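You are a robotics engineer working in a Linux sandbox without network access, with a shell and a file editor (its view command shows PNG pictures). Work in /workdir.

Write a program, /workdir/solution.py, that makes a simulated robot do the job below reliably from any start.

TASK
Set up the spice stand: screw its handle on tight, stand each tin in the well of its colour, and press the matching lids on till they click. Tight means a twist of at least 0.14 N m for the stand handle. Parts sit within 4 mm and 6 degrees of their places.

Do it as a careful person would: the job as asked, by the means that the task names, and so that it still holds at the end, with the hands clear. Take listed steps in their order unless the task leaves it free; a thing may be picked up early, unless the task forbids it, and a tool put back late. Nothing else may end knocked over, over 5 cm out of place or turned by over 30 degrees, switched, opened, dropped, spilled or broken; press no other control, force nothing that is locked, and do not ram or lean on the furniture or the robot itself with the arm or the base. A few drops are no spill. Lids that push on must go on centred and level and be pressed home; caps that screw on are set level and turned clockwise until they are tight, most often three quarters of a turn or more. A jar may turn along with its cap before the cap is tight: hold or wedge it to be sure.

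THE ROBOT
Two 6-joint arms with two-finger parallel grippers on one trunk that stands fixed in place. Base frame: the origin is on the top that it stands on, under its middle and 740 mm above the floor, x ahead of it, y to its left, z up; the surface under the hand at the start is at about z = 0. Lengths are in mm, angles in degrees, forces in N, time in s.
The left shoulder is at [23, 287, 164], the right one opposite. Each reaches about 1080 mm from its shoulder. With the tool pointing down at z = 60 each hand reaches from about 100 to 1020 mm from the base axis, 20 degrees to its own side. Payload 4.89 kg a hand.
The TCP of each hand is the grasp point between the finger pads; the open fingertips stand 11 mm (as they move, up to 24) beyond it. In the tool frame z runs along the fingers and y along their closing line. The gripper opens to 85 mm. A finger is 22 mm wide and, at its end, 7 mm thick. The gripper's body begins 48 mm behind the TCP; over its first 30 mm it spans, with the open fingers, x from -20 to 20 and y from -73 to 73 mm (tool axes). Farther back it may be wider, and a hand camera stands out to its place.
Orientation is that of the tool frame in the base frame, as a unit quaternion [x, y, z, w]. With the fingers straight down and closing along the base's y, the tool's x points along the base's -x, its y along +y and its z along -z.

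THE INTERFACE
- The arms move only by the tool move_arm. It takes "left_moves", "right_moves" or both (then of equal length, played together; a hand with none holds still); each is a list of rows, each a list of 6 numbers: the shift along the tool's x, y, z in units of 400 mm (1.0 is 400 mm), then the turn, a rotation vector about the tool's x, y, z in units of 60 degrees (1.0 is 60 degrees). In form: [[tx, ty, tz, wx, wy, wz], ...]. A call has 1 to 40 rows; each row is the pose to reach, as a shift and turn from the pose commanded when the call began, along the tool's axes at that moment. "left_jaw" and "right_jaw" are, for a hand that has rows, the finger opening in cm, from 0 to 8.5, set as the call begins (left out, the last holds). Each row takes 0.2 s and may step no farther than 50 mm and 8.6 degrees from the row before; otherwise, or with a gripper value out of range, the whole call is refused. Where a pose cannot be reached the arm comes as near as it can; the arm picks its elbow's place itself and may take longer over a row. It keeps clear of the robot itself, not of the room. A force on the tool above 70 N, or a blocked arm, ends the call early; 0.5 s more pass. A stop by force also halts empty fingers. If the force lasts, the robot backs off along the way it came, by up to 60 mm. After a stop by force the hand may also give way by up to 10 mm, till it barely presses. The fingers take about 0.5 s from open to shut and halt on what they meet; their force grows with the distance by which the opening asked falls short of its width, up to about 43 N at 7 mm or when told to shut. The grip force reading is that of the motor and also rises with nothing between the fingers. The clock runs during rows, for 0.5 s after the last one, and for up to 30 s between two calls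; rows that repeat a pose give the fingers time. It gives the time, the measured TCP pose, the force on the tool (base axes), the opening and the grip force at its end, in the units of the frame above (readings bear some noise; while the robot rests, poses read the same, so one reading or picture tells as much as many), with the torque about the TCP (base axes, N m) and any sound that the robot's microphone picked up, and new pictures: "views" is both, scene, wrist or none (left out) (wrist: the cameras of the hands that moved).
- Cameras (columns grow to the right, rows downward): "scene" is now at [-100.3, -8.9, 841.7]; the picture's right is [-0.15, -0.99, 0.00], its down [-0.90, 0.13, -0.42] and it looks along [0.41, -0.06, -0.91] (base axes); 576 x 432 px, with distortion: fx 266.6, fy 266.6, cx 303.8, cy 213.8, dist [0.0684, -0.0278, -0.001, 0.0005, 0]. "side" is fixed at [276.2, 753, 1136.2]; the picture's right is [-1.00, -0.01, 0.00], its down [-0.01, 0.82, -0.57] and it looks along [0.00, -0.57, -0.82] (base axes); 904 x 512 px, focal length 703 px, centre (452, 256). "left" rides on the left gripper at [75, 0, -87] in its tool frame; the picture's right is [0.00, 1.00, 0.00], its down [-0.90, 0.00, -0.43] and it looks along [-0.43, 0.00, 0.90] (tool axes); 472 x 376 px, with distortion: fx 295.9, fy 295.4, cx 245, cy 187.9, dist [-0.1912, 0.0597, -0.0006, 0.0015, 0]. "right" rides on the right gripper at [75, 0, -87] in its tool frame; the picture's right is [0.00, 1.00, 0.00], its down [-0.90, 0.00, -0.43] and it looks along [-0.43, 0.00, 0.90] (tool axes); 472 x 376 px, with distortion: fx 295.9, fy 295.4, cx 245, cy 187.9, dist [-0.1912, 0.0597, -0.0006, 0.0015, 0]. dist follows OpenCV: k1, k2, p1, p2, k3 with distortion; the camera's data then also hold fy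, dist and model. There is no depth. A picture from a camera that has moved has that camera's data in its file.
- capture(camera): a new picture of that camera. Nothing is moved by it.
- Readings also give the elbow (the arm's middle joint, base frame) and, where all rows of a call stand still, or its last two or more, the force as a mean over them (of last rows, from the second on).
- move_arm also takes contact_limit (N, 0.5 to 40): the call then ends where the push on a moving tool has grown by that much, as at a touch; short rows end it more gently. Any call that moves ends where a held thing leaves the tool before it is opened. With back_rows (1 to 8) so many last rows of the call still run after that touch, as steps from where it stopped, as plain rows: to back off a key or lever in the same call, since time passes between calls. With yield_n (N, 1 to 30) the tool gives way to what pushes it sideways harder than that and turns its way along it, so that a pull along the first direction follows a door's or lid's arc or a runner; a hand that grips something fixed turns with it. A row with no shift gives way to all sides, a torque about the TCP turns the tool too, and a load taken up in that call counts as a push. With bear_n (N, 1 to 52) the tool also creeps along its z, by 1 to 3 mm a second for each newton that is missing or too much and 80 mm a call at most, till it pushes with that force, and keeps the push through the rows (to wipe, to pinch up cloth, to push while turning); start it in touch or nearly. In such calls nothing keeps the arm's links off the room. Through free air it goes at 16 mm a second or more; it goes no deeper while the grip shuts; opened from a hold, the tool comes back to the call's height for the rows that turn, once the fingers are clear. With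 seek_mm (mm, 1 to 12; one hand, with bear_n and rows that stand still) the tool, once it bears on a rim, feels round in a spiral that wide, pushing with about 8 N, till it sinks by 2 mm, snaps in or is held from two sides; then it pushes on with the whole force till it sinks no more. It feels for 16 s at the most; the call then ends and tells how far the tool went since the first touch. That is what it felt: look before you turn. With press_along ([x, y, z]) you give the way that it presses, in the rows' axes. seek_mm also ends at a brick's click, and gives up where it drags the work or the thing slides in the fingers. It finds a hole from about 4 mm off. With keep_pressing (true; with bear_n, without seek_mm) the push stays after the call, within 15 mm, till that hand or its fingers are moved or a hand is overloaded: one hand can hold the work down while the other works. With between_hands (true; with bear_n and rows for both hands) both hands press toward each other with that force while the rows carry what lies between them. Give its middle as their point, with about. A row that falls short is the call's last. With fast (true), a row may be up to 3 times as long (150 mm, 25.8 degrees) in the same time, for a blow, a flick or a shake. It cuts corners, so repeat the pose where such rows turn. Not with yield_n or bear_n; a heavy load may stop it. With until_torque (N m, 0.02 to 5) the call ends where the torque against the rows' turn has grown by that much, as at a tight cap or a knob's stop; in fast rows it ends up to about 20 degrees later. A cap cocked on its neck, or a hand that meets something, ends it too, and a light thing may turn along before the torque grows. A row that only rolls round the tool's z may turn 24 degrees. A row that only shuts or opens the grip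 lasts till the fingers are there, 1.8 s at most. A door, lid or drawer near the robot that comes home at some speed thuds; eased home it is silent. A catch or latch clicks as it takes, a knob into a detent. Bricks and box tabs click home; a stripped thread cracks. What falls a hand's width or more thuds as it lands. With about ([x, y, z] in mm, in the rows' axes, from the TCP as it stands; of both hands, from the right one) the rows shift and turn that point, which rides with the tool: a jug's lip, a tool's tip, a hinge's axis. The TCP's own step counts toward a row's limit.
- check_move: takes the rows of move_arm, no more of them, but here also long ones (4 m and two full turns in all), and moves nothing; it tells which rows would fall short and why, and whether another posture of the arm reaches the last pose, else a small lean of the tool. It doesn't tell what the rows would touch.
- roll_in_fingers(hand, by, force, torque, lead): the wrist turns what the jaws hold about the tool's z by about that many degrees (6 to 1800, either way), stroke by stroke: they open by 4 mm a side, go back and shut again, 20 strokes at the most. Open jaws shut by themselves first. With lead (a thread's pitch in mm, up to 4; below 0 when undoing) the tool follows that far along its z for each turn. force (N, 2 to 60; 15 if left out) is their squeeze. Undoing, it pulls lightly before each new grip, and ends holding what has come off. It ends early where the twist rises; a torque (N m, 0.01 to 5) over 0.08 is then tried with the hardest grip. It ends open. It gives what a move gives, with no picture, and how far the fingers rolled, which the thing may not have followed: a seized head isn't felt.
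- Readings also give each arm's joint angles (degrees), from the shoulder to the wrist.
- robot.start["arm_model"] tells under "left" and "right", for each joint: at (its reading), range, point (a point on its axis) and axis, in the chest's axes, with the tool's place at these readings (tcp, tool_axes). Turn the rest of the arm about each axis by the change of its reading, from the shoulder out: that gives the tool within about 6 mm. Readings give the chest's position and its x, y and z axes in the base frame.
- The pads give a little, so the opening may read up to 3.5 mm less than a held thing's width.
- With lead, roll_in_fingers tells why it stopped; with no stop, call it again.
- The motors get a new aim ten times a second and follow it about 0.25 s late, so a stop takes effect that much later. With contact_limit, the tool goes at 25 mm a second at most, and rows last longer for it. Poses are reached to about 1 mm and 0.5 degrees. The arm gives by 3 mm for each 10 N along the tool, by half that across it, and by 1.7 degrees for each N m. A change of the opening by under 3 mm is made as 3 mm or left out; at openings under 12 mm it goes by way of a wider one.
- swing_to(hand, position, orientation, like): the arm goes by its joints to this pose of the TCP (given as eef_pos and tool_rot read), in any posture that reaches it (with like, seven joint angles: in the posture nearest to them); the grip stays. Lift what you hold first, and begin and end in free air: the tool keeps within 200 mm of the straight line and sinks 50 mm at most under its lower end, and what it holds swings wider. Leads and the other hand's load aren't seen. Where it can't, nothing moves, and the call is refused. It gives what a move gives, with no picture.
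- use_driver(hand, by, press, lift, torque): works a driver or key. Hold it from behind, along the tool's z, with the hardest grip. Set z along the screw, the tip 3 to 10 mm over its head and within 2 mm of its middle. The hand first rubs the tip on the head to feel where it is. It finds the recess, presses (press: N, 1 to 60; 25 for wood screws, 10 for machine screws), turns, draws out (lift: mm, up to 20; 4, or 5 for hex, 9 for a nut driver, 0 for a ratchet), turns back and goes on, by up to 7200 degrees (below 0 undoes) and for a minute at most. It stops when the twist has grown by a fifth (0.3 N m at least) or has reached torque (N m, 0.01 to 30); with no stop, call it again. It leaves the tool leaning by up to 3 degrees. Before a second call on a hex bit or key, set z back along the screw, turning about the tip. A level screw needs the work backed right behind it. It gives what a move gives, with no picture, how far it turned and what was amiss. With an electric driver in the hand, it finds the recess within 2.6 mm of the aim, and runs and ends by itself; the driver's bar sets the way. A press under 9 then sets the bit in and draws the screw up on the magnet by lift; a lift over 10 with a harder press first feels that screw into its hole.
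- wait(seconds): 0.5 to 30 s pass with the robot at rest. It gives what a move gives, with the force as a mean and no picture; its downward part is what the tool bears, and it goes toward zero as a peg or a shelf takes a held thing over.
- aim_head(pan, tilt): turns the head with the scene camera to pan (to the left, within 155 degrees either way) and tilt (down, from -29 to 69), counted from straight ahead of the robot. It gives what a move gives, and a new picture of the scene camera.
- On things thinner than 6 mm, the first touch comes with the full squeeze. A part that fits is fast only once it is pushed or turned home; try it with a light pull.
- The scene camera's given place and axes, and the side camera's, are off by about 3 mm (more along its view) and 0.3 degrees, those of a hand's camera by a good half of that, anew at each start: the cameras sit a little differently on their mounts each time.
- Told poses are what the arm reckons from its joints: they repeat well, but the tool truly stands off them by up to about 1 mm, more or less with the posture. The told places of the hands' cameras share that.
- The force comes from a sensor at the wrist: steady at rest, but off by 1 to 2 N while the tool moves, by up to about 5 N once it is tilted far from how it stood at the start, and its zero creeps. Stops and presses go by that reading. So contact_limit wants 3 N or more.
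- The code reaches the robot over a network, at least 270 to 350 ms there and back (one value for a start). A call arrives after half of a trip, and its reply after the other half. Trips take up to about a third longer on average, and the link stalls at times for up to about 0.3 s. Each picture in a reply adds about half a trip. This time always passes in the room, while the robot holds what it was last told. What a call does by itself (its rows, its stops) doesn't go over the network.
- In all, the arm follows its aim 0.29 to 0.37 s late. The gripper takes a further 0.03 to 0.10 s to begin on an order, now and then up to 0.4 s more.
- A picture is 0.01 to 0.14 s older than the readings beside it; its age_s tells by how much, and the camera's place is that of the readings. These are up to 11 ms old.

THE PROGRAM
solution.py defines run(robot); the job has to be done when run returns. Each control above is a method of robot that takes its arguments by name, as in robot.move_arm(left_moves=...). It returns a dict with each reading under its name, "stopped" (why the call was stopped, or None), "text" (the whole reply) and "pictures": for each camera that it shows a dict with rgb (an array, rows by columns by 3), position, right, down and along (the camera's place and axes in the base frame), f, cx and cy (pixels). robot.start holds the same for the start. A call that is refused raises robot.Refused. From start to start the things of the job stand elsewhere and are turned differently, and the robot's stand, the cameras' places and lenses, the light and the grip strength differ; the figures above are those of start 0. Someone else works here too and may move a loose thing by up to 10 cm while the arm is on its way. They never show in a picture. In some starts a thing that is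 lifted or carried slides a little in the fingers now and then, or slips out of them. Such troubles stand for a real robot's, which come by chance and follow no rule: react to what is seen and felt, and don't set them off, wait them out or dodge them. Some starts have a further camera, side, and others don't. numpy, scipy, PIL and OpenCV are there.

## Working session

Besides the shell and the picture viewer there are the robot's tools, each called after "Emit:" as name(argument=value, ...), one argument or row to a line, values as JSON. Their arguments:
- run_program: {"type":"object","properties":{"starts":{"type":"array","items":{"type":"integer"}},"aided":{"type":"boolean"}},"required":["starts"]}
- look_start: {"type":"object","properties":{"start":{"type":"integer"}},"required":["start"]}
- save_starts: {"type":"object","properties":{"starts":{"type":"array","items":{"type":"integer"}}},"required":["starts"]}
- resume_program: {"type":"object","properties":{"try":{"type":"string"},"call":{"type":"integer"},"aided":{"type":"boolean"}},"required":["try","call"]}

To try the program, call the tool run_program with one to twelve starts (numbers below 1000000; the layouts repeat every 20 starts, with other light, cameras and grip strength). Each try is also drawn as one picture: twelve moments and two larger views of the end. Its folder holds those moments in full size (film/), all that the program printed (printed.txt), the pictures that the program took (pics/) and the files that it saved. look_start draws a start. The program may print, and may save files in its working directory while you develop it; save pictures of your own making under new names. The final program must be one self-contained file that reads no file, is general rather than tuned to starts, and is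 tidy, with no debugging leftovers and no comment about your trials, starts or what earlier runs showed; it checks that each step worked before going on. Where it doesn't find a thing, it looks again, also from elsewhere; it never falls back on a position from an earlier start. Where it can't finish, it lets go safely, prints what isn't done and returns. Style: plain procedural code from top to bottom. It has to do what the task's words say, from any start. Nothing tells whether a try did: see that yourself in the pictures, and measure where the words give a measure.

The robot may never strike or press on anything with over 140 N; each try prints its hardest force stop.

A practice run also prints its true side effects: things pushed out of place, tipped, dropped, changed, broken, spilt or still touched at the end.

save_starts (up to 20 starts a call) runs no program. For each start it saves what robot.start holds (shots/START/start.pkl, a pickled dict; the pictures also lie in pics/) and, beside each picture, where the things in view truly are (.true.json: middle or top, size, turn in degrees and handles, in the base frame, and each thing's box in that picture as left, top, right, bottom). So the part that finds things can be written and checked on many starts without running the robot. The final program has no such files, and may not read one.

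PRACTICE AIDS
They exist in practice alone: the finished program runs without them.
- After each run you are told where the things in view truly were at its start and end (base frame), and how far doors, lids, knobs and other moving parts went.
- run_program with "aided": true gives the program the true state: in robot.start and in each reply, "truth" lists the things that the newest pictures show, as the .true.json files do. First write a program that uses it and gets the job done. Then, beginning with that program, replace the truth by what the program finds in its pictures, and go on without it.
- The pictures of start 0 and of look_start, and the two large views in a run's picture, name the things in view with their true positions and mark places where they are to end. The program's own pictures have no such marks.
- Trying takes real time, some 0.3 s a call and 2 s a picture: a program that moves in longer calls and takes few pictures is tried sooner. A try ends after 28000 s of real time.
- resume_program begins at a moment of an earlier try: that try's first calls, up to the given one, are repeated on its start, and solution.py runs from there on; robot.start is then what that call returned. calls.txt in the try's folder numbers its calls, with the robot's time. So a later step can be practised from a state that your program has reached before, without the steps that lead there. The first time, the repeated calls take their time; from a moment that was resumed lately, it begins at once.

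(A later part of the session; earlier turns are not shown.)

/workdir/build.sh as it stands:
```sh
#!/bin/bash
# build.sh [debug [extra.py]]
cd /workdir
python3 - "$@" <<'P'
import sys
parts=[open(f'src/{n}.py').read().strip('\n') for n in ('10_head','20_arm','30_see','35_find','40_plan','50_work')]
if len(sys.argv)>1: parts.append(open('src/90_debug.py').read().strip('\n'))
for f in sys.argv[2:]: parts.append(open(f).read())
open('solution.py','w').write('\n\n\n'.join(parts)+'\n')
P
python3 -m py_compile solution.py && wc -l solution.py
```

```bash
cd /workdir && cat src/50_work.py
```

```text
# ---------------------------------------------------------------- looking about

def look(job, hand):
    view = view_of(job, hand, job['robot'].capture(camera=hand)['pictures'][hand])
    view['white'] = job['white'][hand] = board_white(job, view)
    return view


def look_past_load(job, hand):
    """A view with whatever the hand holds measured afresh and blanked out."""
    view = look(job, hand)
    if not holds(job, hand):
        return view
    tool = tool_pose(job, hand)
    part = in_hand(view, moved(tool, job['load'][hand]))
    job['load'][hand] = moved(np.linalg.inv(tool), part)
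    return clear_of(view, [part])


def look_down_on(job, hands, spot, height):
    """A view of a spot from above, or None if no hand can get there."""
    poses = []
    for pitch in (0, 20, 35):
        for yaw in range(-180, 180, 30):
            poses.append(camera_pose(spot + height * Z - height * np.tan(np.radians(pitch)) * heading(yaw) * 0.6, yaw, pitch))
    poses = np.array(poses)
    arrived = go_to_best(job, ranked(job, hands, [(poses, 85)], np.repeat([0.0, 1, 3], 12)), poses)
    return arrived and look_past_load(job, arrived[0])


def overviews(job, offset):
    """Views of the whole table, from places that are shifted by the offset."""
    views = []
    for hand, side in SIDE.items():
        make_way(job, hand, 0)
        for x, y, z, pitch in OVERVIEWS:
            if travel(job, hand, camera_pose(np.add((x, y, z), offset) * (1, side, 1), 0, pitch)):
                views.append(look(job, hand))
    return views


def survey(job):
    """Find the board, the leaflet and the stand, calibrate both cameras, and find the parts. Returns whether that worked."""
    for hand in SIDE:
        start = tool_pose(job, hand)
        slide(job, hand, shift([min(410 - start[0, 3], 0), 0, 300 - start[2, 3]]) @ start)
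    views = []
    for offset in OVERVIEW_OFFSETS:
        views += overviews(job, offset)
        board = find_flat({'kind': 'board', 'at': 340 * X}, views, 96, 160, np.arange(-8, 9, 2.0))
        for view in views:
            view['white'] = board_white(dict(job, board=board), view)
        stand = find_stand(job, views, board['at'] + BOARD_TOP * Z, 136)
        if min(support(board, views)[0], support(stand, views)[0]) > 0.4:
            break
    else:
        return False
    leaflet = {'kind': 'leaflet', 'at': board['at'] + 188 * X, 'half': LEAFLET_HALF}
    job.update(board=board, stand=stand, leaflet=find_flat(leaflet, views, 16, 160, np.arange(-9, 10, 3.0)))
    for hand in ('right', 'left'):
        close = [view for view in views if view['hand'] == hand][-1:]
        make_way(job, hand, 0)
        for yaw in (-90, 0, 90):
            if travel(job, hand, shift(stand['at'] + 155 * Z) @ turn(Z, yaw) @ turn(Y, 180) @ shift(10 * X)):
                close.append(look(job, hand))
        job['stand'] = calibrate(job, hand, close)
    for view in views:
        view['pose'] = view['told'] @ job['mount'][view['hand']]
    job['board'] = fit(board, views, STANDING)
    job['clutter'] = find_cloth(job, on_the_table(job, views, []))
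    name_afresh(job, views)
    return True


def look_round(job, name, spot, looks):
    """Look for a part round about a spot, once or from two places. Returns whether it was found."""
    places = [(spot, 330), (spot - np.copysign(70, spot[1]) * Y, 300)][:looks]
    views = [view for view in (look_down_on(job, hands_for(spot), *place) for place in places) if view]
    if views:
        check_stand(job, views)
        take_stock(job, views)
    by_stand = bool(views) and level_gap(spot, job['stand']['at']) < STAND_RADIUS + 50
    return name in job['parts'] or (by_stand and find_on_stand(job, name, views))


def search(job, name):
    """Look for a part: where it last was, over the whole table, on the stand, then closely place by place."""
    stand = job['stand']['at'] * [1, 1, 0]
    if name in job['last'] and look_round(job, name, job['last'][name] * [1, 1, 0], 2):
        return True
    views = overviews(job, OVERVIEW_OFFSETS[1])
    if views:
        check_stand(job, views)
        name_afresh(job, views)
    spots = grid((180, 400, 560), np.arange(-560, 561, 225)) + stand * Y
    spots = spots[np.argsort(level_gap(spots, job['last'].get(name, stand)))]
    return name in job['parts'] or look_round(job, name, stand, 2) or any(look_round(job, name, spot, 1) for spot in spots)


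def check_stand(job, views, anew=False):
    """Measure the stand again if it is in view; find it anew if asked to or if it has moved. Returns whether it was seen."""
    bare = [clear_of(view, job['parts'].values()) for view in views]
    stand = fit(dict(job['stand'], wells=wells_of(job)), bare, (3, 3, 0.01, 0.001, 0.001, 3 if 'well' in wells_of(job) else 0.001))
    share, seen = support(stand, bare)
    if anew or (share < 0.3 and seen > 300):
        stand = find_stand(job, views, job['stand']['at'], 120)
        share, seen = support(stand, views)
    if share < (0.3 if seen > 300 else 0.5) or seen < 120:
        return False
    follow_stand(job, stand)
    return True


def examine(job, name, views):
    """Measure a loose part from close by. If the last view doesn't show it, it is forgotten. Returns whether it was there."""
    known = job['parts'].pop(name)
    mine = unhidden(job, views, known)
    last = mine[-1:]
    afresh = try_part(job, name, middle(known) * [1, 1, 0], last, softened(last, 1.8))
    if known['kind'] != 'handle' and afresh['axis'] @ known['axis'] < 0:
        afresh = reversed_part(afresh)
    guesses = [known] + [moved(shift(3.5 * way), afresh) for way in heading(np.arange(0, 360, 60))]
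    part = max([afresh] + [settle(job, guess, last) for guess in guesses], key=lambda part: evidence(part, last))
    share, seen = likeness(part, last)
    if share < 0.35 or seen < 60 or not has_colour(part, last):
        return False
    if len(views) > 1 and np.linalg.norm(middle(part) - middle(known)) < 4:
        part = max((settle(job, guess, mine) for guess in (known, part)), key=lambda part: evidence(part, mine))
    job['parts'][name] = right_way_round(part, last)
    return True


# ---------------------------------------------------------------- taking and setting down

def holds(job, hand):
    """Whether the hand still holds its part; if that has slipped out, note where and lift the fingers off it."""
    if job['load'][hand] is not None and opening_of(job, hand) < job['width'] - 4:
        tool = tool_pose(job, hand)
        job['last'][job['held']] = middle(moved(tool, job['load'][hand]))
        job['load'][hand], job['held'] = None, None
        slide(job, hand, shift(np.clip(180 - tool[2, 3], 0, 70) * Z) @ tool)
    return job['load'][hand] is not None


def let_go(job, hand, spare):
    """Open the jaws on the held part and note where it stands."""
    if holds(job, hand):
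        part = job['parts'][job['held']] = moved(tool_pose(job, hand), job['load'][hand])
        job['last'][job['held']] = middle(part)
        job['load'][hand], job['held'] = None, None
        set_jaw(job, hand, job['width'] + spare)


def back_off(job, hand, distance):
    slide(job, hand, tool_pose(job, hand) @ shift(-distance * Z))


def pick(job, name, grip):
    """Take a part in this grip, measuring it twice on the way down, and lift it. Returns the hand that holds it, or None."""
    hands, near = hands_for(job['parts'][name]['at']), None
    for _ in range(4):
        poses, opening, choices = plan_grasp(job, job['parts'][name], grip, hands, near)
        arrived = go_to_best(job, choices, poses @ shift(-75 * Z), opening, poses)
        if not arrived:
            return None
        hand, near, views = arrived[0], poses[arrived[1]], []
        for height in (38, 0):
            views.append(look(job, hand))
            before = job['parts'][name]
            examine(job, name, views)
            take_stock(job, views[-1:])
            part = job['parts'].get(name)
            same = part is not None and angle(part['axis'], before['axis']) < 45
            poses, opening, choices = plan_grasp(job, part, grip, [hand], near) if same else (None, 0, [])
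            if not choices or not alike(near, poses[choices[0][2]], 12, 25):
                break
            near = poses[choices[0][2]]
            if height == 0:
                return take(job, hand, name, near, opening, grip_width(kind_of(name), grip))
            way_in = [*line(tool_pose(job, hand), near @ shift(-65 * Z)), near @ shift(-height * Z)]
            if move(job, hand, way_in, opening):
                break
        if len(views) > 1:
            back_off(job, hand, 40)
        if not same:
            return None
    return None


def take(job, hand, name, grasp, opening, width):
    """Go down round the part, shut the jaws and lift it. Returns the hand if it holds the part."""
    slide(job, hand, grasp @ shift(-34 * Z), opening=opening)
    slide(job, hand, grasp, 5, contact_limit=5)
    if alike(tool_pose(job, hand), grasp, 3.5, 4):
        set_jaw(job, hand, 0)
        if abs(opening_of(job, hand) - width) < 3.5:
            load = moved(np.linalg.inv(tool_pose(job, hand)), job['parts'].pop(name))
            axis = unit(load['axis'] * [1, 0, 1])
            load.update(at=middle(load) * [1, 0, 1] - axis * HEIGHT[load['kind']] / 2, axis=axis)
            load.pop('sunk', None)
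            job['load'][hand], job['held'], job['width'] = load, name, opening_of(job, hand)
            slide(job, hand, shift(30 * Z) @ tool_pose(job, hand))
            if not holds(job, hand):
                return None
            look_past_load(job, hand)
            return hand
        set_jaw(job, hand, opening)
    back_off(job, hand, 60)
    return None


def carried_to(job, hand, at):
    """The pose, nearest to the present one, in which the held part stands upright at this place."""
    tool = tool_pose(job, hand)
    part = moved(tool, job['load'][hand])
    return shift(at) @ turn(unit(np.cross(part['axis'], Z)), angle(part['axis'], Z)) @ shift(-part['at']) @ tool


def set_down(job, hand):
    """Set the held part down on a free spot: upright if the hand can do that, else lying."""
    for lying in (False, True, False):
        poses, choices = plan_set_down(job, hand, lying) if holds(job, hand) else (None, [])
        arrived = go_to_best(job, choices, shift(25 * Z) @ poses, onward=poses) if choices else None
        if arrived and holds(job, hand):
            goal = poses[arrived[1]]
            spot = moved(goal, job['load'][hand])['at']
            look_past_load(job, hand)
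            if not lying:
                goal = carried_to(job, hand, spot)
                slide(job, hand, shift(20 * Z) @ goal)
            if not slide(job, hand, shift(6 * Z) @ goal, 5, contact_limit=4):
                slide(job, hand, shift(-6 * Z) @ goal, 1, contact_limit=3)
            break
    else:
        if holds(job, hand):
            slide(job, hand, shift(-tool_pose(job, hand)[2, 3] * Z) @ tool_pose(job, hand), 3, contact_limit=4)
    if holds(job, hand):
        name = job['held']
        let_go(job, hand, 14)
        job['parts'][name] = levelled(job, job['parts'][name])
        back_off(job, hand, 60)


def draw_clear(job, name):
    """Draw a part that the fingers can't get round toward free room, with the shut fingertips on top of it."""
    part, ways = job['parts'][name], heading(np.arange(0, 360, 30))
    spots = middle(part) * [1, 1, 0] + 30 * ways
    spots[:, 2] = ground(job, spots)
    way = ways[np.argmax(room_at(job, spots, name) - 60 * (spots[:, 2] > ground(job, middle(part)) + 1))]
    top = middle(part) * [1, 1, 0] + rim_points(part)[:, 2].max() * Z - 7 * way
    leans = np.array([(yaw, roll, pitch) for yaw in (0, 180) for roll in (0, -20, 20, -35, 35) for pitch in (0, -12, 12)], float)
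    poses = (shift(top) @ turn(Z, np.degrees(np.arctan2(way[1], way[0])) + leans[:, 0]) @ turn(X, leans[:, 1])
             @ turn(Y, 180 + leans[:, 2]) @ shift(-fingertip(0) * Z))
    stages = [(shift(offset) @ poses, 0) for offset in (0 * Z, 34 * way, 34 * way + 40 * Z, 40 * Z)]
    choices = ranked(job, hands_for(top), stages, np.abs(leans[:, 1:]) @ (0.1, 0.5), [name])
    arrived = go_to_best(job, choices, stages[-1][0], 0, stages[1][0])
    if not arrived:
        return
    hand, pose = arrived[0], poses[arrived[1]]
    if examine(job, name, [look(job, hand)]) and level_gap(middle(job['parts'][name]), middle(part)) < 8:
        pose = shift((middle(job['parts'][name]) - middle(part)) * [1, 1, 0]) @ pose
        slide(job, hand, shift(6 * Z) @ pose)
        if slide(job, hand, shift(-12 * Z) @ pose, 1, contact_limit=3):
            slide(job, hand, shift(34 * way) @ tool_pose(job, hand), 3, bear_n=3)
        slide(job, hand, shift(70 * Z) @ tool_pose(job, hand))
        set_jaw(job, hand, 85)
        job['parts'][name] = moved(shift(22 * way), part)
        examine(job, name, [look(job, hand)])


def make_room(job, name, failed):
    """Free a part that no grip fits: let the fingers nearer to the soft napkin, move a neighbour away, or draw the part clear."""
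    part = job['parts'][name]
    squashed = [r - np.array([0, 0, 8, 0, 0, 0, 0, 12, 0]) for r in job['clutter'] if r[7] > 12]
    if job['clutter'] and grip_for(dict(job, clutter=squashed), name, failed):
        job['clutter'] = squashed
        return
    gaps = {other: level_gap(middle(part), middle(job['parts'][other])) for other in job['parts'].keys() - job['placed'] - {name}}
    for other in sorted(gaps, key=gaps.get):
        without = dict(job, parts={key: value for key, value in job['parts'].items() if key != other})
        grip = gaps[other] < 120 and grip_for(without, name, failed) and grip_for(job, other)
        hand = grip and pick(job, other, grip)
        if hand:
            set_down(job, hand)
            return
        if grip:
            break
    if name in job['parts']:
        draw_clear(job, name)


def fetch(job, name):
    """Get the part into a hand, held from its top; find it and stand it up first if need be. Returns the hand, or None."""
    failures = []
    for _ in range(24):
        if name not in job['parts']:
            failures = []
            if not search(job, name):
                return None
        job['last'][name] = middle(job['parts'][name])
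        grip = grip_for(job, name, failures[1:])
        if grip is None:
            make_room(job, name, failures[1:])
            failures = []
            continue
        hand = pick(job, name, grip)
        if hand and grip[0] == 0:
            return hand
        failures = [] if hand else failures + [grip]
        if hand:
            set_down(job, hand)
    return None


# ---------------------------------------------------------------- putting together

def tin_for(name):
    return name.replace('lid', 'tin')


def seat_of(job, name):
    """Where the part's foot comes to rest: on the well's floor, round its tin, or on the start of the stud's thread."""
    if name == 'handle':
        return job['stand']['at'] + (STUD_HEIGHT - ENTRY['handle']) * Z
    colour, kind = name.split()
    return well(job['stand'], colour) if kind == 'tin' else top_of(job['parts'][tin_for(name)]) - ENTRY['lid'] * Z


def measure_seat(job, name, views):
    """Measure the stand, and for a lid its tin. Returns whether the seat was seen."""
    stand_seen = check_stand(job, views)
    if kind_of(name) != 'lid':
        return stand_seen
    tin = job['parts'][tin_for(name)]
    mine = unhidden(job, views, tin)
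    tin = fit(tin, mine, SEATED)
    share, seen = support(tin, mine)
    if share < 0.35 or seen < 50:
        return False
    job['parts'][tin_for(name)] = tin
    return True


def bring_over(job, hand, name):
    """Carry the part to above its seat and look at both. Returns that view, or None."""
    entry = ENTRY[kind_of(name)]
    for _ in range(4):
        seat, load = seat_of(job, name), job['load'][hand]
        poses = placings(load, seat)
        stages = [(shift(rise * Z) @ poses, job['width'] + 12) for rise in (0, 25, entry + 55)]
        turned = [(poses @ turn(Z, degrees), job['width'] + 12) for degrees in (-45, 45) if name == 'handle']
        choices = ranked(job, [hand], stages + turned, np.zeros(len(poses)), ['stand', tin_for(name)])
        arrived = go_to_best(job, choices, stages[-1][0], onward=poses)
        if not holds(job, hand) or not arrived:
            return None
        view = look_past_load(job, hand)
        if not measure_seat(job, name, [view]):
            wide = look_down_on(job, [hand], job['stand']['at'], 330)
            if not holds(job, hand) or not wide or not check_stand(job, [wide], anew=True):
                return None
        elif np.linalg.norm(seat_of(job, name) - seat) < 5 and angle(load['axis'], job['load'][hand]['axis']) < 5:
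            return view
    return None


def short_of_seat(job, hand, name):
    return (moved(tool_pose(job, hand), job['load'][hand])['at'] - seat_of(job, name))[2]


def feel_in(job, hand, name):
    """Bear down lightly; if the held part is caught on the rim, go round in a small spiral so that it slips in."""
    steps = np.arange(38)
    spiral = heading(steps * 50) * np.clip(np.minimum(steps * 0.22, (27 - steps) * 0.7), 0, 2.6)[:, None]
    for way in (0 * spiral[:14], spiral):
        if holds(job, hand) and short_of_seat(job, hand, name) > 4:
            move(job, hand, tool_pose(job, hand) @ shift(way), bear_n=3)


def insert(job, hand, name):
    """Line the part up and lower it gently onto its seat. Returns whether it got there."""
    entry = ENTRY[kind_of(name)]
    for _ in range(4):
        above = bring_over(job, hand, name)
        if not above:
            return False
        slide(job, hand, carried_to(job, hand, seat_of(job, name) + (entry + 10) * Z))
        if not holds(job, hand):
            return False
        seat = seat_of(job, name)
        if not measure_seat(job, name, [above, look_past_load(job, hand)]) or level_gap(seat, seat_of(job, name)) > 5:
            continue
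        goal = carried_to(job, hand, seat_of(job, name))
        slide(job, hand, shift((entry + 2.5) * Z) @ goal)
        if kind_of(name) != 'lid' and holds(job, hand):
            slide(job, hand, shift(-4 * Z) @ goal, 1, contact_limit=3)
        feel_in(job, hand, name)
        if holds(job, hand) and kind_of(name) != 'tin':
            look_past_load(job, hand)
        if not holds(job, hand):
            return False
        if -3 < short_of_seat(job, hand, name) < 5:
            return True
        slide(job, hand, shift(20 * Z) @ tool_pose(job, hand))
        if not holds(job, hand):
            return False
    return False


def twist_on(job, hand):
    """The torque, in N m, with which the hand turns its load clockwise."""
    return job['now'][hand + '_moment'][2]


def tighten(job, hand):
    """Turn the handle on in small steps with a hard grip, then let go. Returns whether the twist got high enough."""
    set_jaw(job, hand, 0)
    twists = []
    while len(twists) < 2 or (len(twists) < 14 and np.mean(twists[-2:]) < 2 * TIGHT):
        move(job, hand, [tool_pose(job, hand) @ turn(Z, 3)] * 3)
        twists.append(twist_on(job, hand))
    set_jaw(job, hand, job['width'] + 14)
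    return len(twists) < 14 or np.median(twists[-7:]) > TIGHT


def screw_tight(job, hand):
    """Grip the handle in line with the stud, roll it home and tighten it. Returns whether it got tight."""
    poses = grasps(job['parts']['handle'], grips_for(job['parts']['handle'])[0])
    grasp = poses[np.linalg.norm(difference(tool_pose(job, hand), poses)[1], axis=1).argmin()]
    for _ in range(3):
        slide(job, hand, grasp, 5)
        for _ in range(8):
            if command(job, 'roll_in_fingers', hand=hand, by=240, force=20, torque=0.2, lead=PITCH):
                break
        if tighten(job, hand):
            return True
    return False


def press_home(job, hand, lid):
    """Press a lid that sits level on its tin down with the shut fingers. Returns whether it clicked."""
    above = shift(top_of(lid) + (fingertip(0) + 4) * Z)
    above[:3, :3] = tool_pose(job, hand)[:3, :3]
    for force in (32, 40):
        slide(job, hand, above, opening=0)
        slide(job, hand, shift(-26 * Z) @ above, 1, contact_limit=force)
        clicked = 'snap' in job['heard'] or 'click' in job['heard']
        if clicked:
            break
    slide(job, hand, shift(45 * Z) @ above)
    return clicked


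def in_place(job, name, views):
    """Measure a part that was put on the stand. Returns whether it is seen to sit where it belongs."""
    part = job['parts'][name]
    mine = unhidden(dict(job, parts={key: other for key, other in job['parts'].items() if key != tin_for(name)}), views, part)
    level = fit(part, mine, SEATED)
    least = 0.2 if name == 'handle' else 0.33  # Wood on wood shows only a faint outline.
    rivals = [least, support(fit(part, mine, LOOSE), mine)[0] - 0.18]
    if part['kind'] == 'lid':
        rivals.append(support(fit(job['parts'][tin_for(name)], mine, SEATED), mine)[0])
    if support(level, mine)[0] < max(rivals) or np.linalg.norm(level['at'] - part['at']) > 4:
        return False
    job['parts'][name] = level
    return True


def put_on(job, hand, name):
    """Fit the held part to the stand. Returns whether it is seen to be in place, and tight or clicked home."""
    job['heard'] = ''
    if not insert(job, hand, name):
        set_down(job, hand)
        return False
    seat, kind = seat_of(job, name), kind_of(name)
    if kind == 'lid':
        slide(job, hand, shift(2.5 * Z) @ tool_pose(job, hand))
    let_go(job, hand, 14 if kind == 'handle' else 11)
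    part = job['parts'][name] = {'kind': kind, 'name': name, 'at': seat + BEAD * Z * (kind == 'lid'), 'axis': Z}
    tight = kind == 'handle' and screw_tight(job, hand)
    if tight:
        part['at'] = seat - THREAD * Z
    if kind == 'tin':
        part['sunk'] = ENTRY['tin']
    job['placed'].add(name)
    for rise in (70, 50):
        slide(job, hand, shift(rise * Z) @ tool_pose(job, hand))
        views = [look(job, hand)]
        check_stand(job, views)
        if in_place(job, name, views):
            return press_home(job, hand, job['parts'][name]) if kind == 'lid' else kind == 'tin' or tight
    if not tight:
        job['placed'].remove(name)
    return False


def next_part(job, done, tries):
    """The next part in the task's order that can still be fitted, or None; a stubborn one waits for the others of its kind."""
    names = [name for name in NAMES if name not in job['placed'] and tries.count(name) < 9
             and (kind_of(name) != 'lid' or tin_for(name) in done)]
    return min(names, key=lambda name: (kind_of(name) != kind_of(names[0]), tries.count(name) // 3), default=None)


def assemble(job):
    """Fit the parts in the task's order, giving each a few tries. Returns the names of those that are done."""
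    done, tries = [], []
    while name := next_part(job, done, tries):
        hand = fetch(job, name)
        tries += [name] * (1 if hand else 3)
        if hand and put_on(job, hand, name):
            done.append(name)
    return done


def run(robot):
    job = {'robot': robot, 'now': robot.start, 'heard': '', 'parts': {}, 'last': {}, 'placed': set(), 'clutter': [],
           'held': None, 'width': 0.0, 'load': dict.fromkeys(SIDE), 'stand': None,
           'board': {'kind': 'board', 'at': np.array([310.0, 0, 0]), 'axis': Z, 'yaw': 0.0},
           'leaflet': {'at': np.array([470.0, 0, 0]), 'yaw': 0.0, 'half': 400},
           'mount': {hand: np.eye(4) for hand in SIDE}, 'white': {hand: np.full(3, 190.0) for hand in SIDE}}
    done = assemble(job) if survey(job) else []
    for hand in SIDE:
        park(job, hand)
    undone = [name for name in NAMES if name not in done]
    print('Not done: ' + ', '.join(undone) if undone else 'All done.')
```

```bash
cd /workdir && python3 - <<'E'
from PIL import Image, ImageDraw
import glob,os
d='runs/035_start121/pics/'
ns=[142,144,150,154,164,166,172,176,178,188,233,241]
W,H=472,376
im=Image.new('RGB',(W*4,H*3))
for i,n in enumerate(ns):
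    p=Image.open(d+f'{n:03d}_left.png').convert('RGB'); ImageDraw.Draw(p).text((4,4),str(n),fill='yellow'); im.paste(p,((i%4)*W,(i//4)*H))
im.save('v/s121_white.png')
E
cat runs/035_start121/pics/176_left.json; ls runs/035_start121/film
```

```text
{"position": [324.2, 173.9, 228.0], "right": [0.8769, 0.4806, -0.0008], "down": [0.4345, -0.792, 0.4288], "along": [0.2056, -0.3763, -0.9034], "f": 295.9, "cx": 245.0, "cy": 187.9, "fy": 295.4, "dist": [-0.1912, 0.0597, -0.0006, 0.0015, 0], "model": "radial", "age_s": 0.099}00_0s.png
01_39s.png
02_77s.png
03_123s.png
04_224s.png
05_326s.png
06_419s.png
07_583s.png
08_805s.png
09_1049s.png
10_1167s.png
11_1352s.png
```

View /workdir/v/s121_white.png

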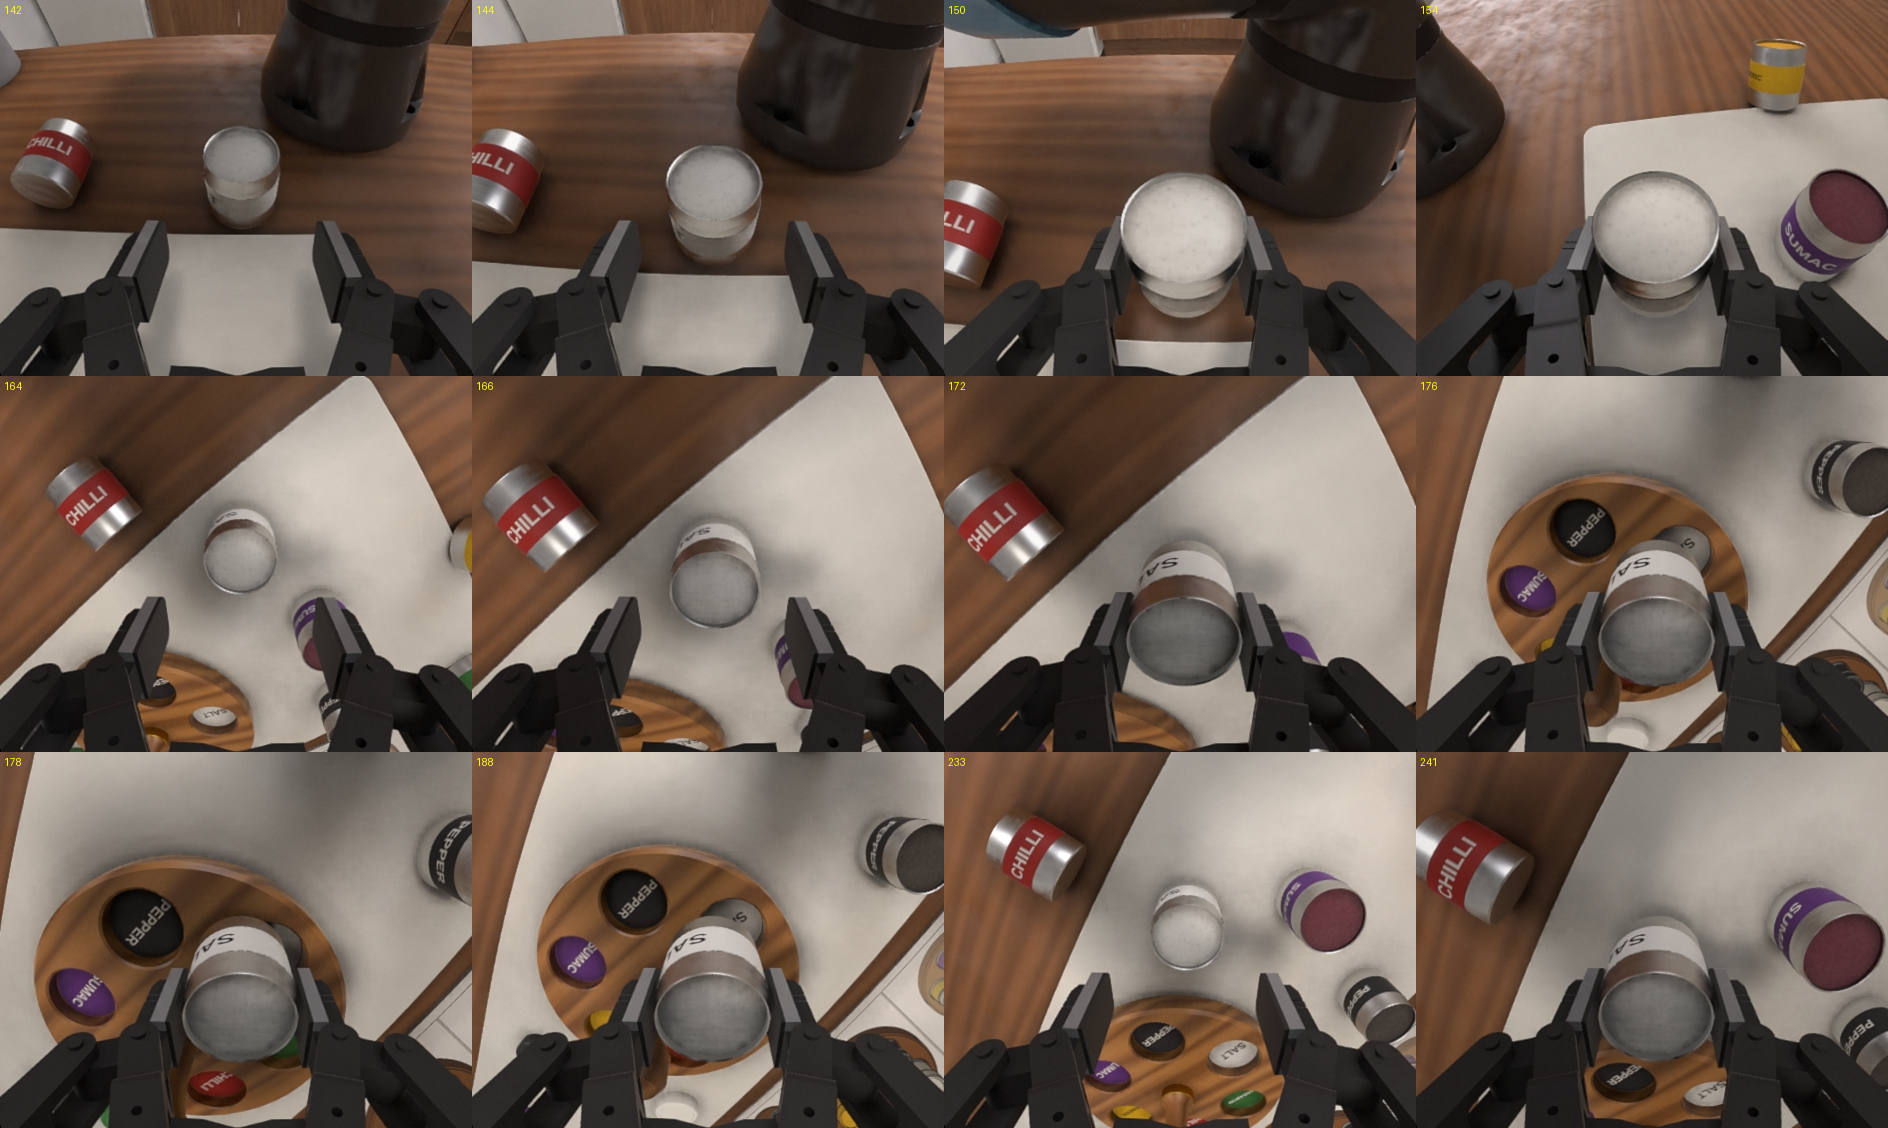

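```bash
cd /workdir; cat src/90_debug.py; cat mkresume.py
```

```text
# ======== development only
import pickle, time, functools
np.set_printoptions(suppress=True)
_run = run
_log = []
_real = {}
_depth = [0]
def _short(n): return n.replace(' spice tin',' tin').replace(' tin lid',' lid').replace('stand handle','handle').replace('spice stand','stand')
class _Spy:
    def __init__(s, r): s.r = r; s.n = 0; s.t = 0; s.truth = {}; s.Refused = r.Refused; s.start = r.start; s.last = r.start
    def __getattr__(s, k):
        f = getattr(s.r, k)
        def g(**kw):
            s.n += 1
            t2 = time.time()
            try: out = f(**kw); _real.setdefault(k, []).append(time.time() - t2)
            except s.Refused as e: _say('REFUSED', k, e); raise
            s.t = out.get('t', s.t)
            if 't' in out: s.last = out
            for t in out.get('truth', []): s.truth[_short(t['name'])] = t
            if k != 'check_move':
                odd = [l for l in out['text'].split('\n') if not l.startswith(('left_', 'right_', 't:', 'chest', 'head p', 'left joints', 'right joints', 'stops so', 'taken', 'truth', 'strokes')) and l.strip()]
                odd = [l.replace('the force on the tool changed by as much as was asked', 'TOUCH').split('; the commanded')[0] for l in odd]
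                h = kw.get('hand') or ('left' if 'left_moves' in kw else 'right')
                if odd and k != 'capture' and not (len(odd) == 1 and ('TOUCH' in odd[0] or 'rolled: 240' in odd[0])): _say('   !', k, odd, out.get(h + '_eef_pos'), 'F', out.get(h + '_wrist_force'), 'Mz', out.get(h + '_moment', [0] * 3)[2], 'w', out.get(h + '_gripper_width'))
            elif 'would fall short' in out['text']: _say('   ! check', out['text'].split('(row')[-1][:70])
            return out
        return g
_spy = None
def _say(*a):
    with open('log.txt', 'a') as f: print(f'[{_spy.n} {_spy.t:.0f}s]', *a, file=f)
def _p(part):
    return f"{middle(part).round(1).tolist()} tilt {angle(part['axis'], Z):.0f}"
def _tr(name):
    t = _spy.truth.get(name); return f"true {t['centre']} {t['tilt']}" if t else ''
def _wrap(fname, after=None):
    f = globals()[fname]
    def g(*a, **k):
        _depth[0] += 1
        try: out = f(*a, **k)
        finally: _depth[0] -= 1
        if after: after(out, *a, **k)
        return out
    globals()[fname] = g
_seen = [None]
def _once(o): new = _seen[0] != o; _seen[0] = o; return new
def _snap(job): return pickle.loads(pickle.dumps({k: v for k, v in job.items() if k not in ('robot', 'now')} | {'now': {k: v for k, v in job['now'].items() if k.startswith(('left', 'right'))}}))
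_view_of = view_of
def view_of(job, hand, picture):
    v = _view_of(job, hand, picture); v['n'] = _spy.n
    _log.append({'n': _spy.n, 'hand': hand, 'job': _snap(job), 'truth': dict(_spy.truth)}); return v
def _state(job, tag):
    pickle.dump({'n': _spy.n, 'job': _snap(job)}, open(f'state_{_spy.n}.pk', 'wb')); pickle.dump(_log, open('log.pk', 'wb'))
_wrap('survey', lambda o, job: (_say('survey', o, {h: np.r_[difference(np.eye(4), m)].round(1).tolist() for h, m in job['mount'].items()}, 'stand', job['stand']['at'].round(1), round(job['stand']['yaw']), 'missing', [n for n in NAMES if n not in job['parts']]), _state(job, 's')))
_wrap('search', lambda o, job, name: _say('SEARCH', name, o, _p(job['parts'][name]) if o else '', _tr(name)))
_wrap('examine', lambda o, job, name, views: _say('examine', name, o, (_p(job['parts'][name]), round(float(likeness(job['parts'][name], unhidden(job, views, job['parts'][name]))[0]), 2)) if o else 'GONE', _tr(name)))
_wrap('pick', lambda o, job, name, grip: _say('pick', name, grip[0], o or 'FAILED', job['width'], grip[1] if grip[0] else ''))
_wrap('draw_clear', lambda o, job, name: _say('DRAW CLEAR', name, _p(job['parts'][name]) if name in job['parts'] else 'GONE', _tr(name)))
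_wrap('in_hand', lambda o, view, part: (np.linalg.norm(middle(o) - middle(part)) > 1.5 or angle(o['axis'], part['axis']) > 1.5 or support(o, [view])[0] < 0.45) and _say('in hand', (view['tool'][:3, :3].T @ (middle(o) - middle(part))).round(1), f"swivel {angle(o['axis'], part['axis']):.1f}", round(float(support(o, [view])[0]), 2), _p(o)))
_wrap('set_down', lambda o, job, hand: _say('set down', tool_pose(job, hand)[:3, 3].round()))
_wrap('measure_seat', lambda o, job, name, views: o or _say('SEAT NOT SEEN'))
_wrap('make_room', lambda o, job, name, f: _say('MAKE ROOM', name))
_wrap('find_on_stand', lambda o, job, name, views: _say('ON STAND', name, o, _p(job['parts'][name]) if o else '', _tr(name)))
_wrap('press_home', lambda o, *a: o or _say('NO CLICK'))
_wrap('short_of_seat', lambda o, job, hand, name: o < 13 and _once(o) and _say('short' if o < 4.5 else 'CAUGHT', round(o, 1), 'off', (tool_pose(job, hand)[:3, :3].T @ (moved(tool_pose(job, hand), job['load'][hand])['at'] - seat_of(job, name)))[:2].round(1), 'F', job['now'][hand + '_wrist_force']))
_wrap('twist_on', lambda o, job, hand: _say('twist', o))
_wrap('in_place', lambda o, job, name, views: _say('in place', name, o, _p(job['parts'][name]), round(float(support(job['parts'][name], unhidden(job, views, job['parts'][name]))[0]), 2), _tr(name)))
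_wrap('put_on', lambda o, job, hand, name: (_say('== put_on', name, o or 'FAILED'), _state(job, name)))
_wrap('route', lambda o, job, hand, goal, *a: o is None and _say('NO ROUTE', hand, tool_pose(job, hand)[:3, 3].round(), goal[:3, 3].round()))
_wrap('find_stand', lambda o, job, views, *a: _say('find stand', o['at'].round(), round(o['yaw']), round(float(support(o, views)[0]), 2)))
_wrap('name_parts', lambda o, job, views, found, names: _say('NAMING', len(found), len(names), 'missing', [n for n in NAMES if n not in job['parts'] and n != job['held']]))
def run(robot):
    global _spy
    _spy = _Spy(robot); t0 = time.process_time(); t1 = time.time()
    try: (globals().get('_experiment') or _run)(_spy)
    except Exception:
        import traceback; _say('CRASH', traceback.format_exc()[-900:]); print('CRASH')
    finally:
        pickle.dump(_log, open('log.pk', 'wb')); _say('cpu', round(time.process_time() - t0), 'real', round(time.time() - t1), {k: (len(v), round(sum(v))) for k, v in _real.items()})
"""mkresume.py run n body.py -> src/exp_r.py: restores the job as of picture/state n, then runs body's _go(job)"""
import sys,pickle,base64,os,zlib,json
import numpy as np
run,n,body=sys.argv[1],int(sys.argv[2]),sys.argv[3]
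f=f'runs/{run}/state_{n}.pk'
job=pickle.load(open(f,'rb'))['job'] if os.path.exists(f) else {l['n']:l for l in pickle.load(open(f'runs/{run}/log.pk','rb'))}[n]['job']
s=base64.b64encode(zlib.compress(pickle.dumps(job))).decode()
open('src/exp_r.py','w').write(open(body).read()+f'''
def _experiment(robot):
    import base64, zlib
    job = pickle.loads(zlib.decompress(base64.b64decode({s!r})))
    job['robot'] = robot
    job['now'] = robot.start if 'left_eef_pos' in robot.start else robot.wait(seconds=0.5)
    _go(job)
''')
os.system('./build.sh debug src/exp_r.py')
```

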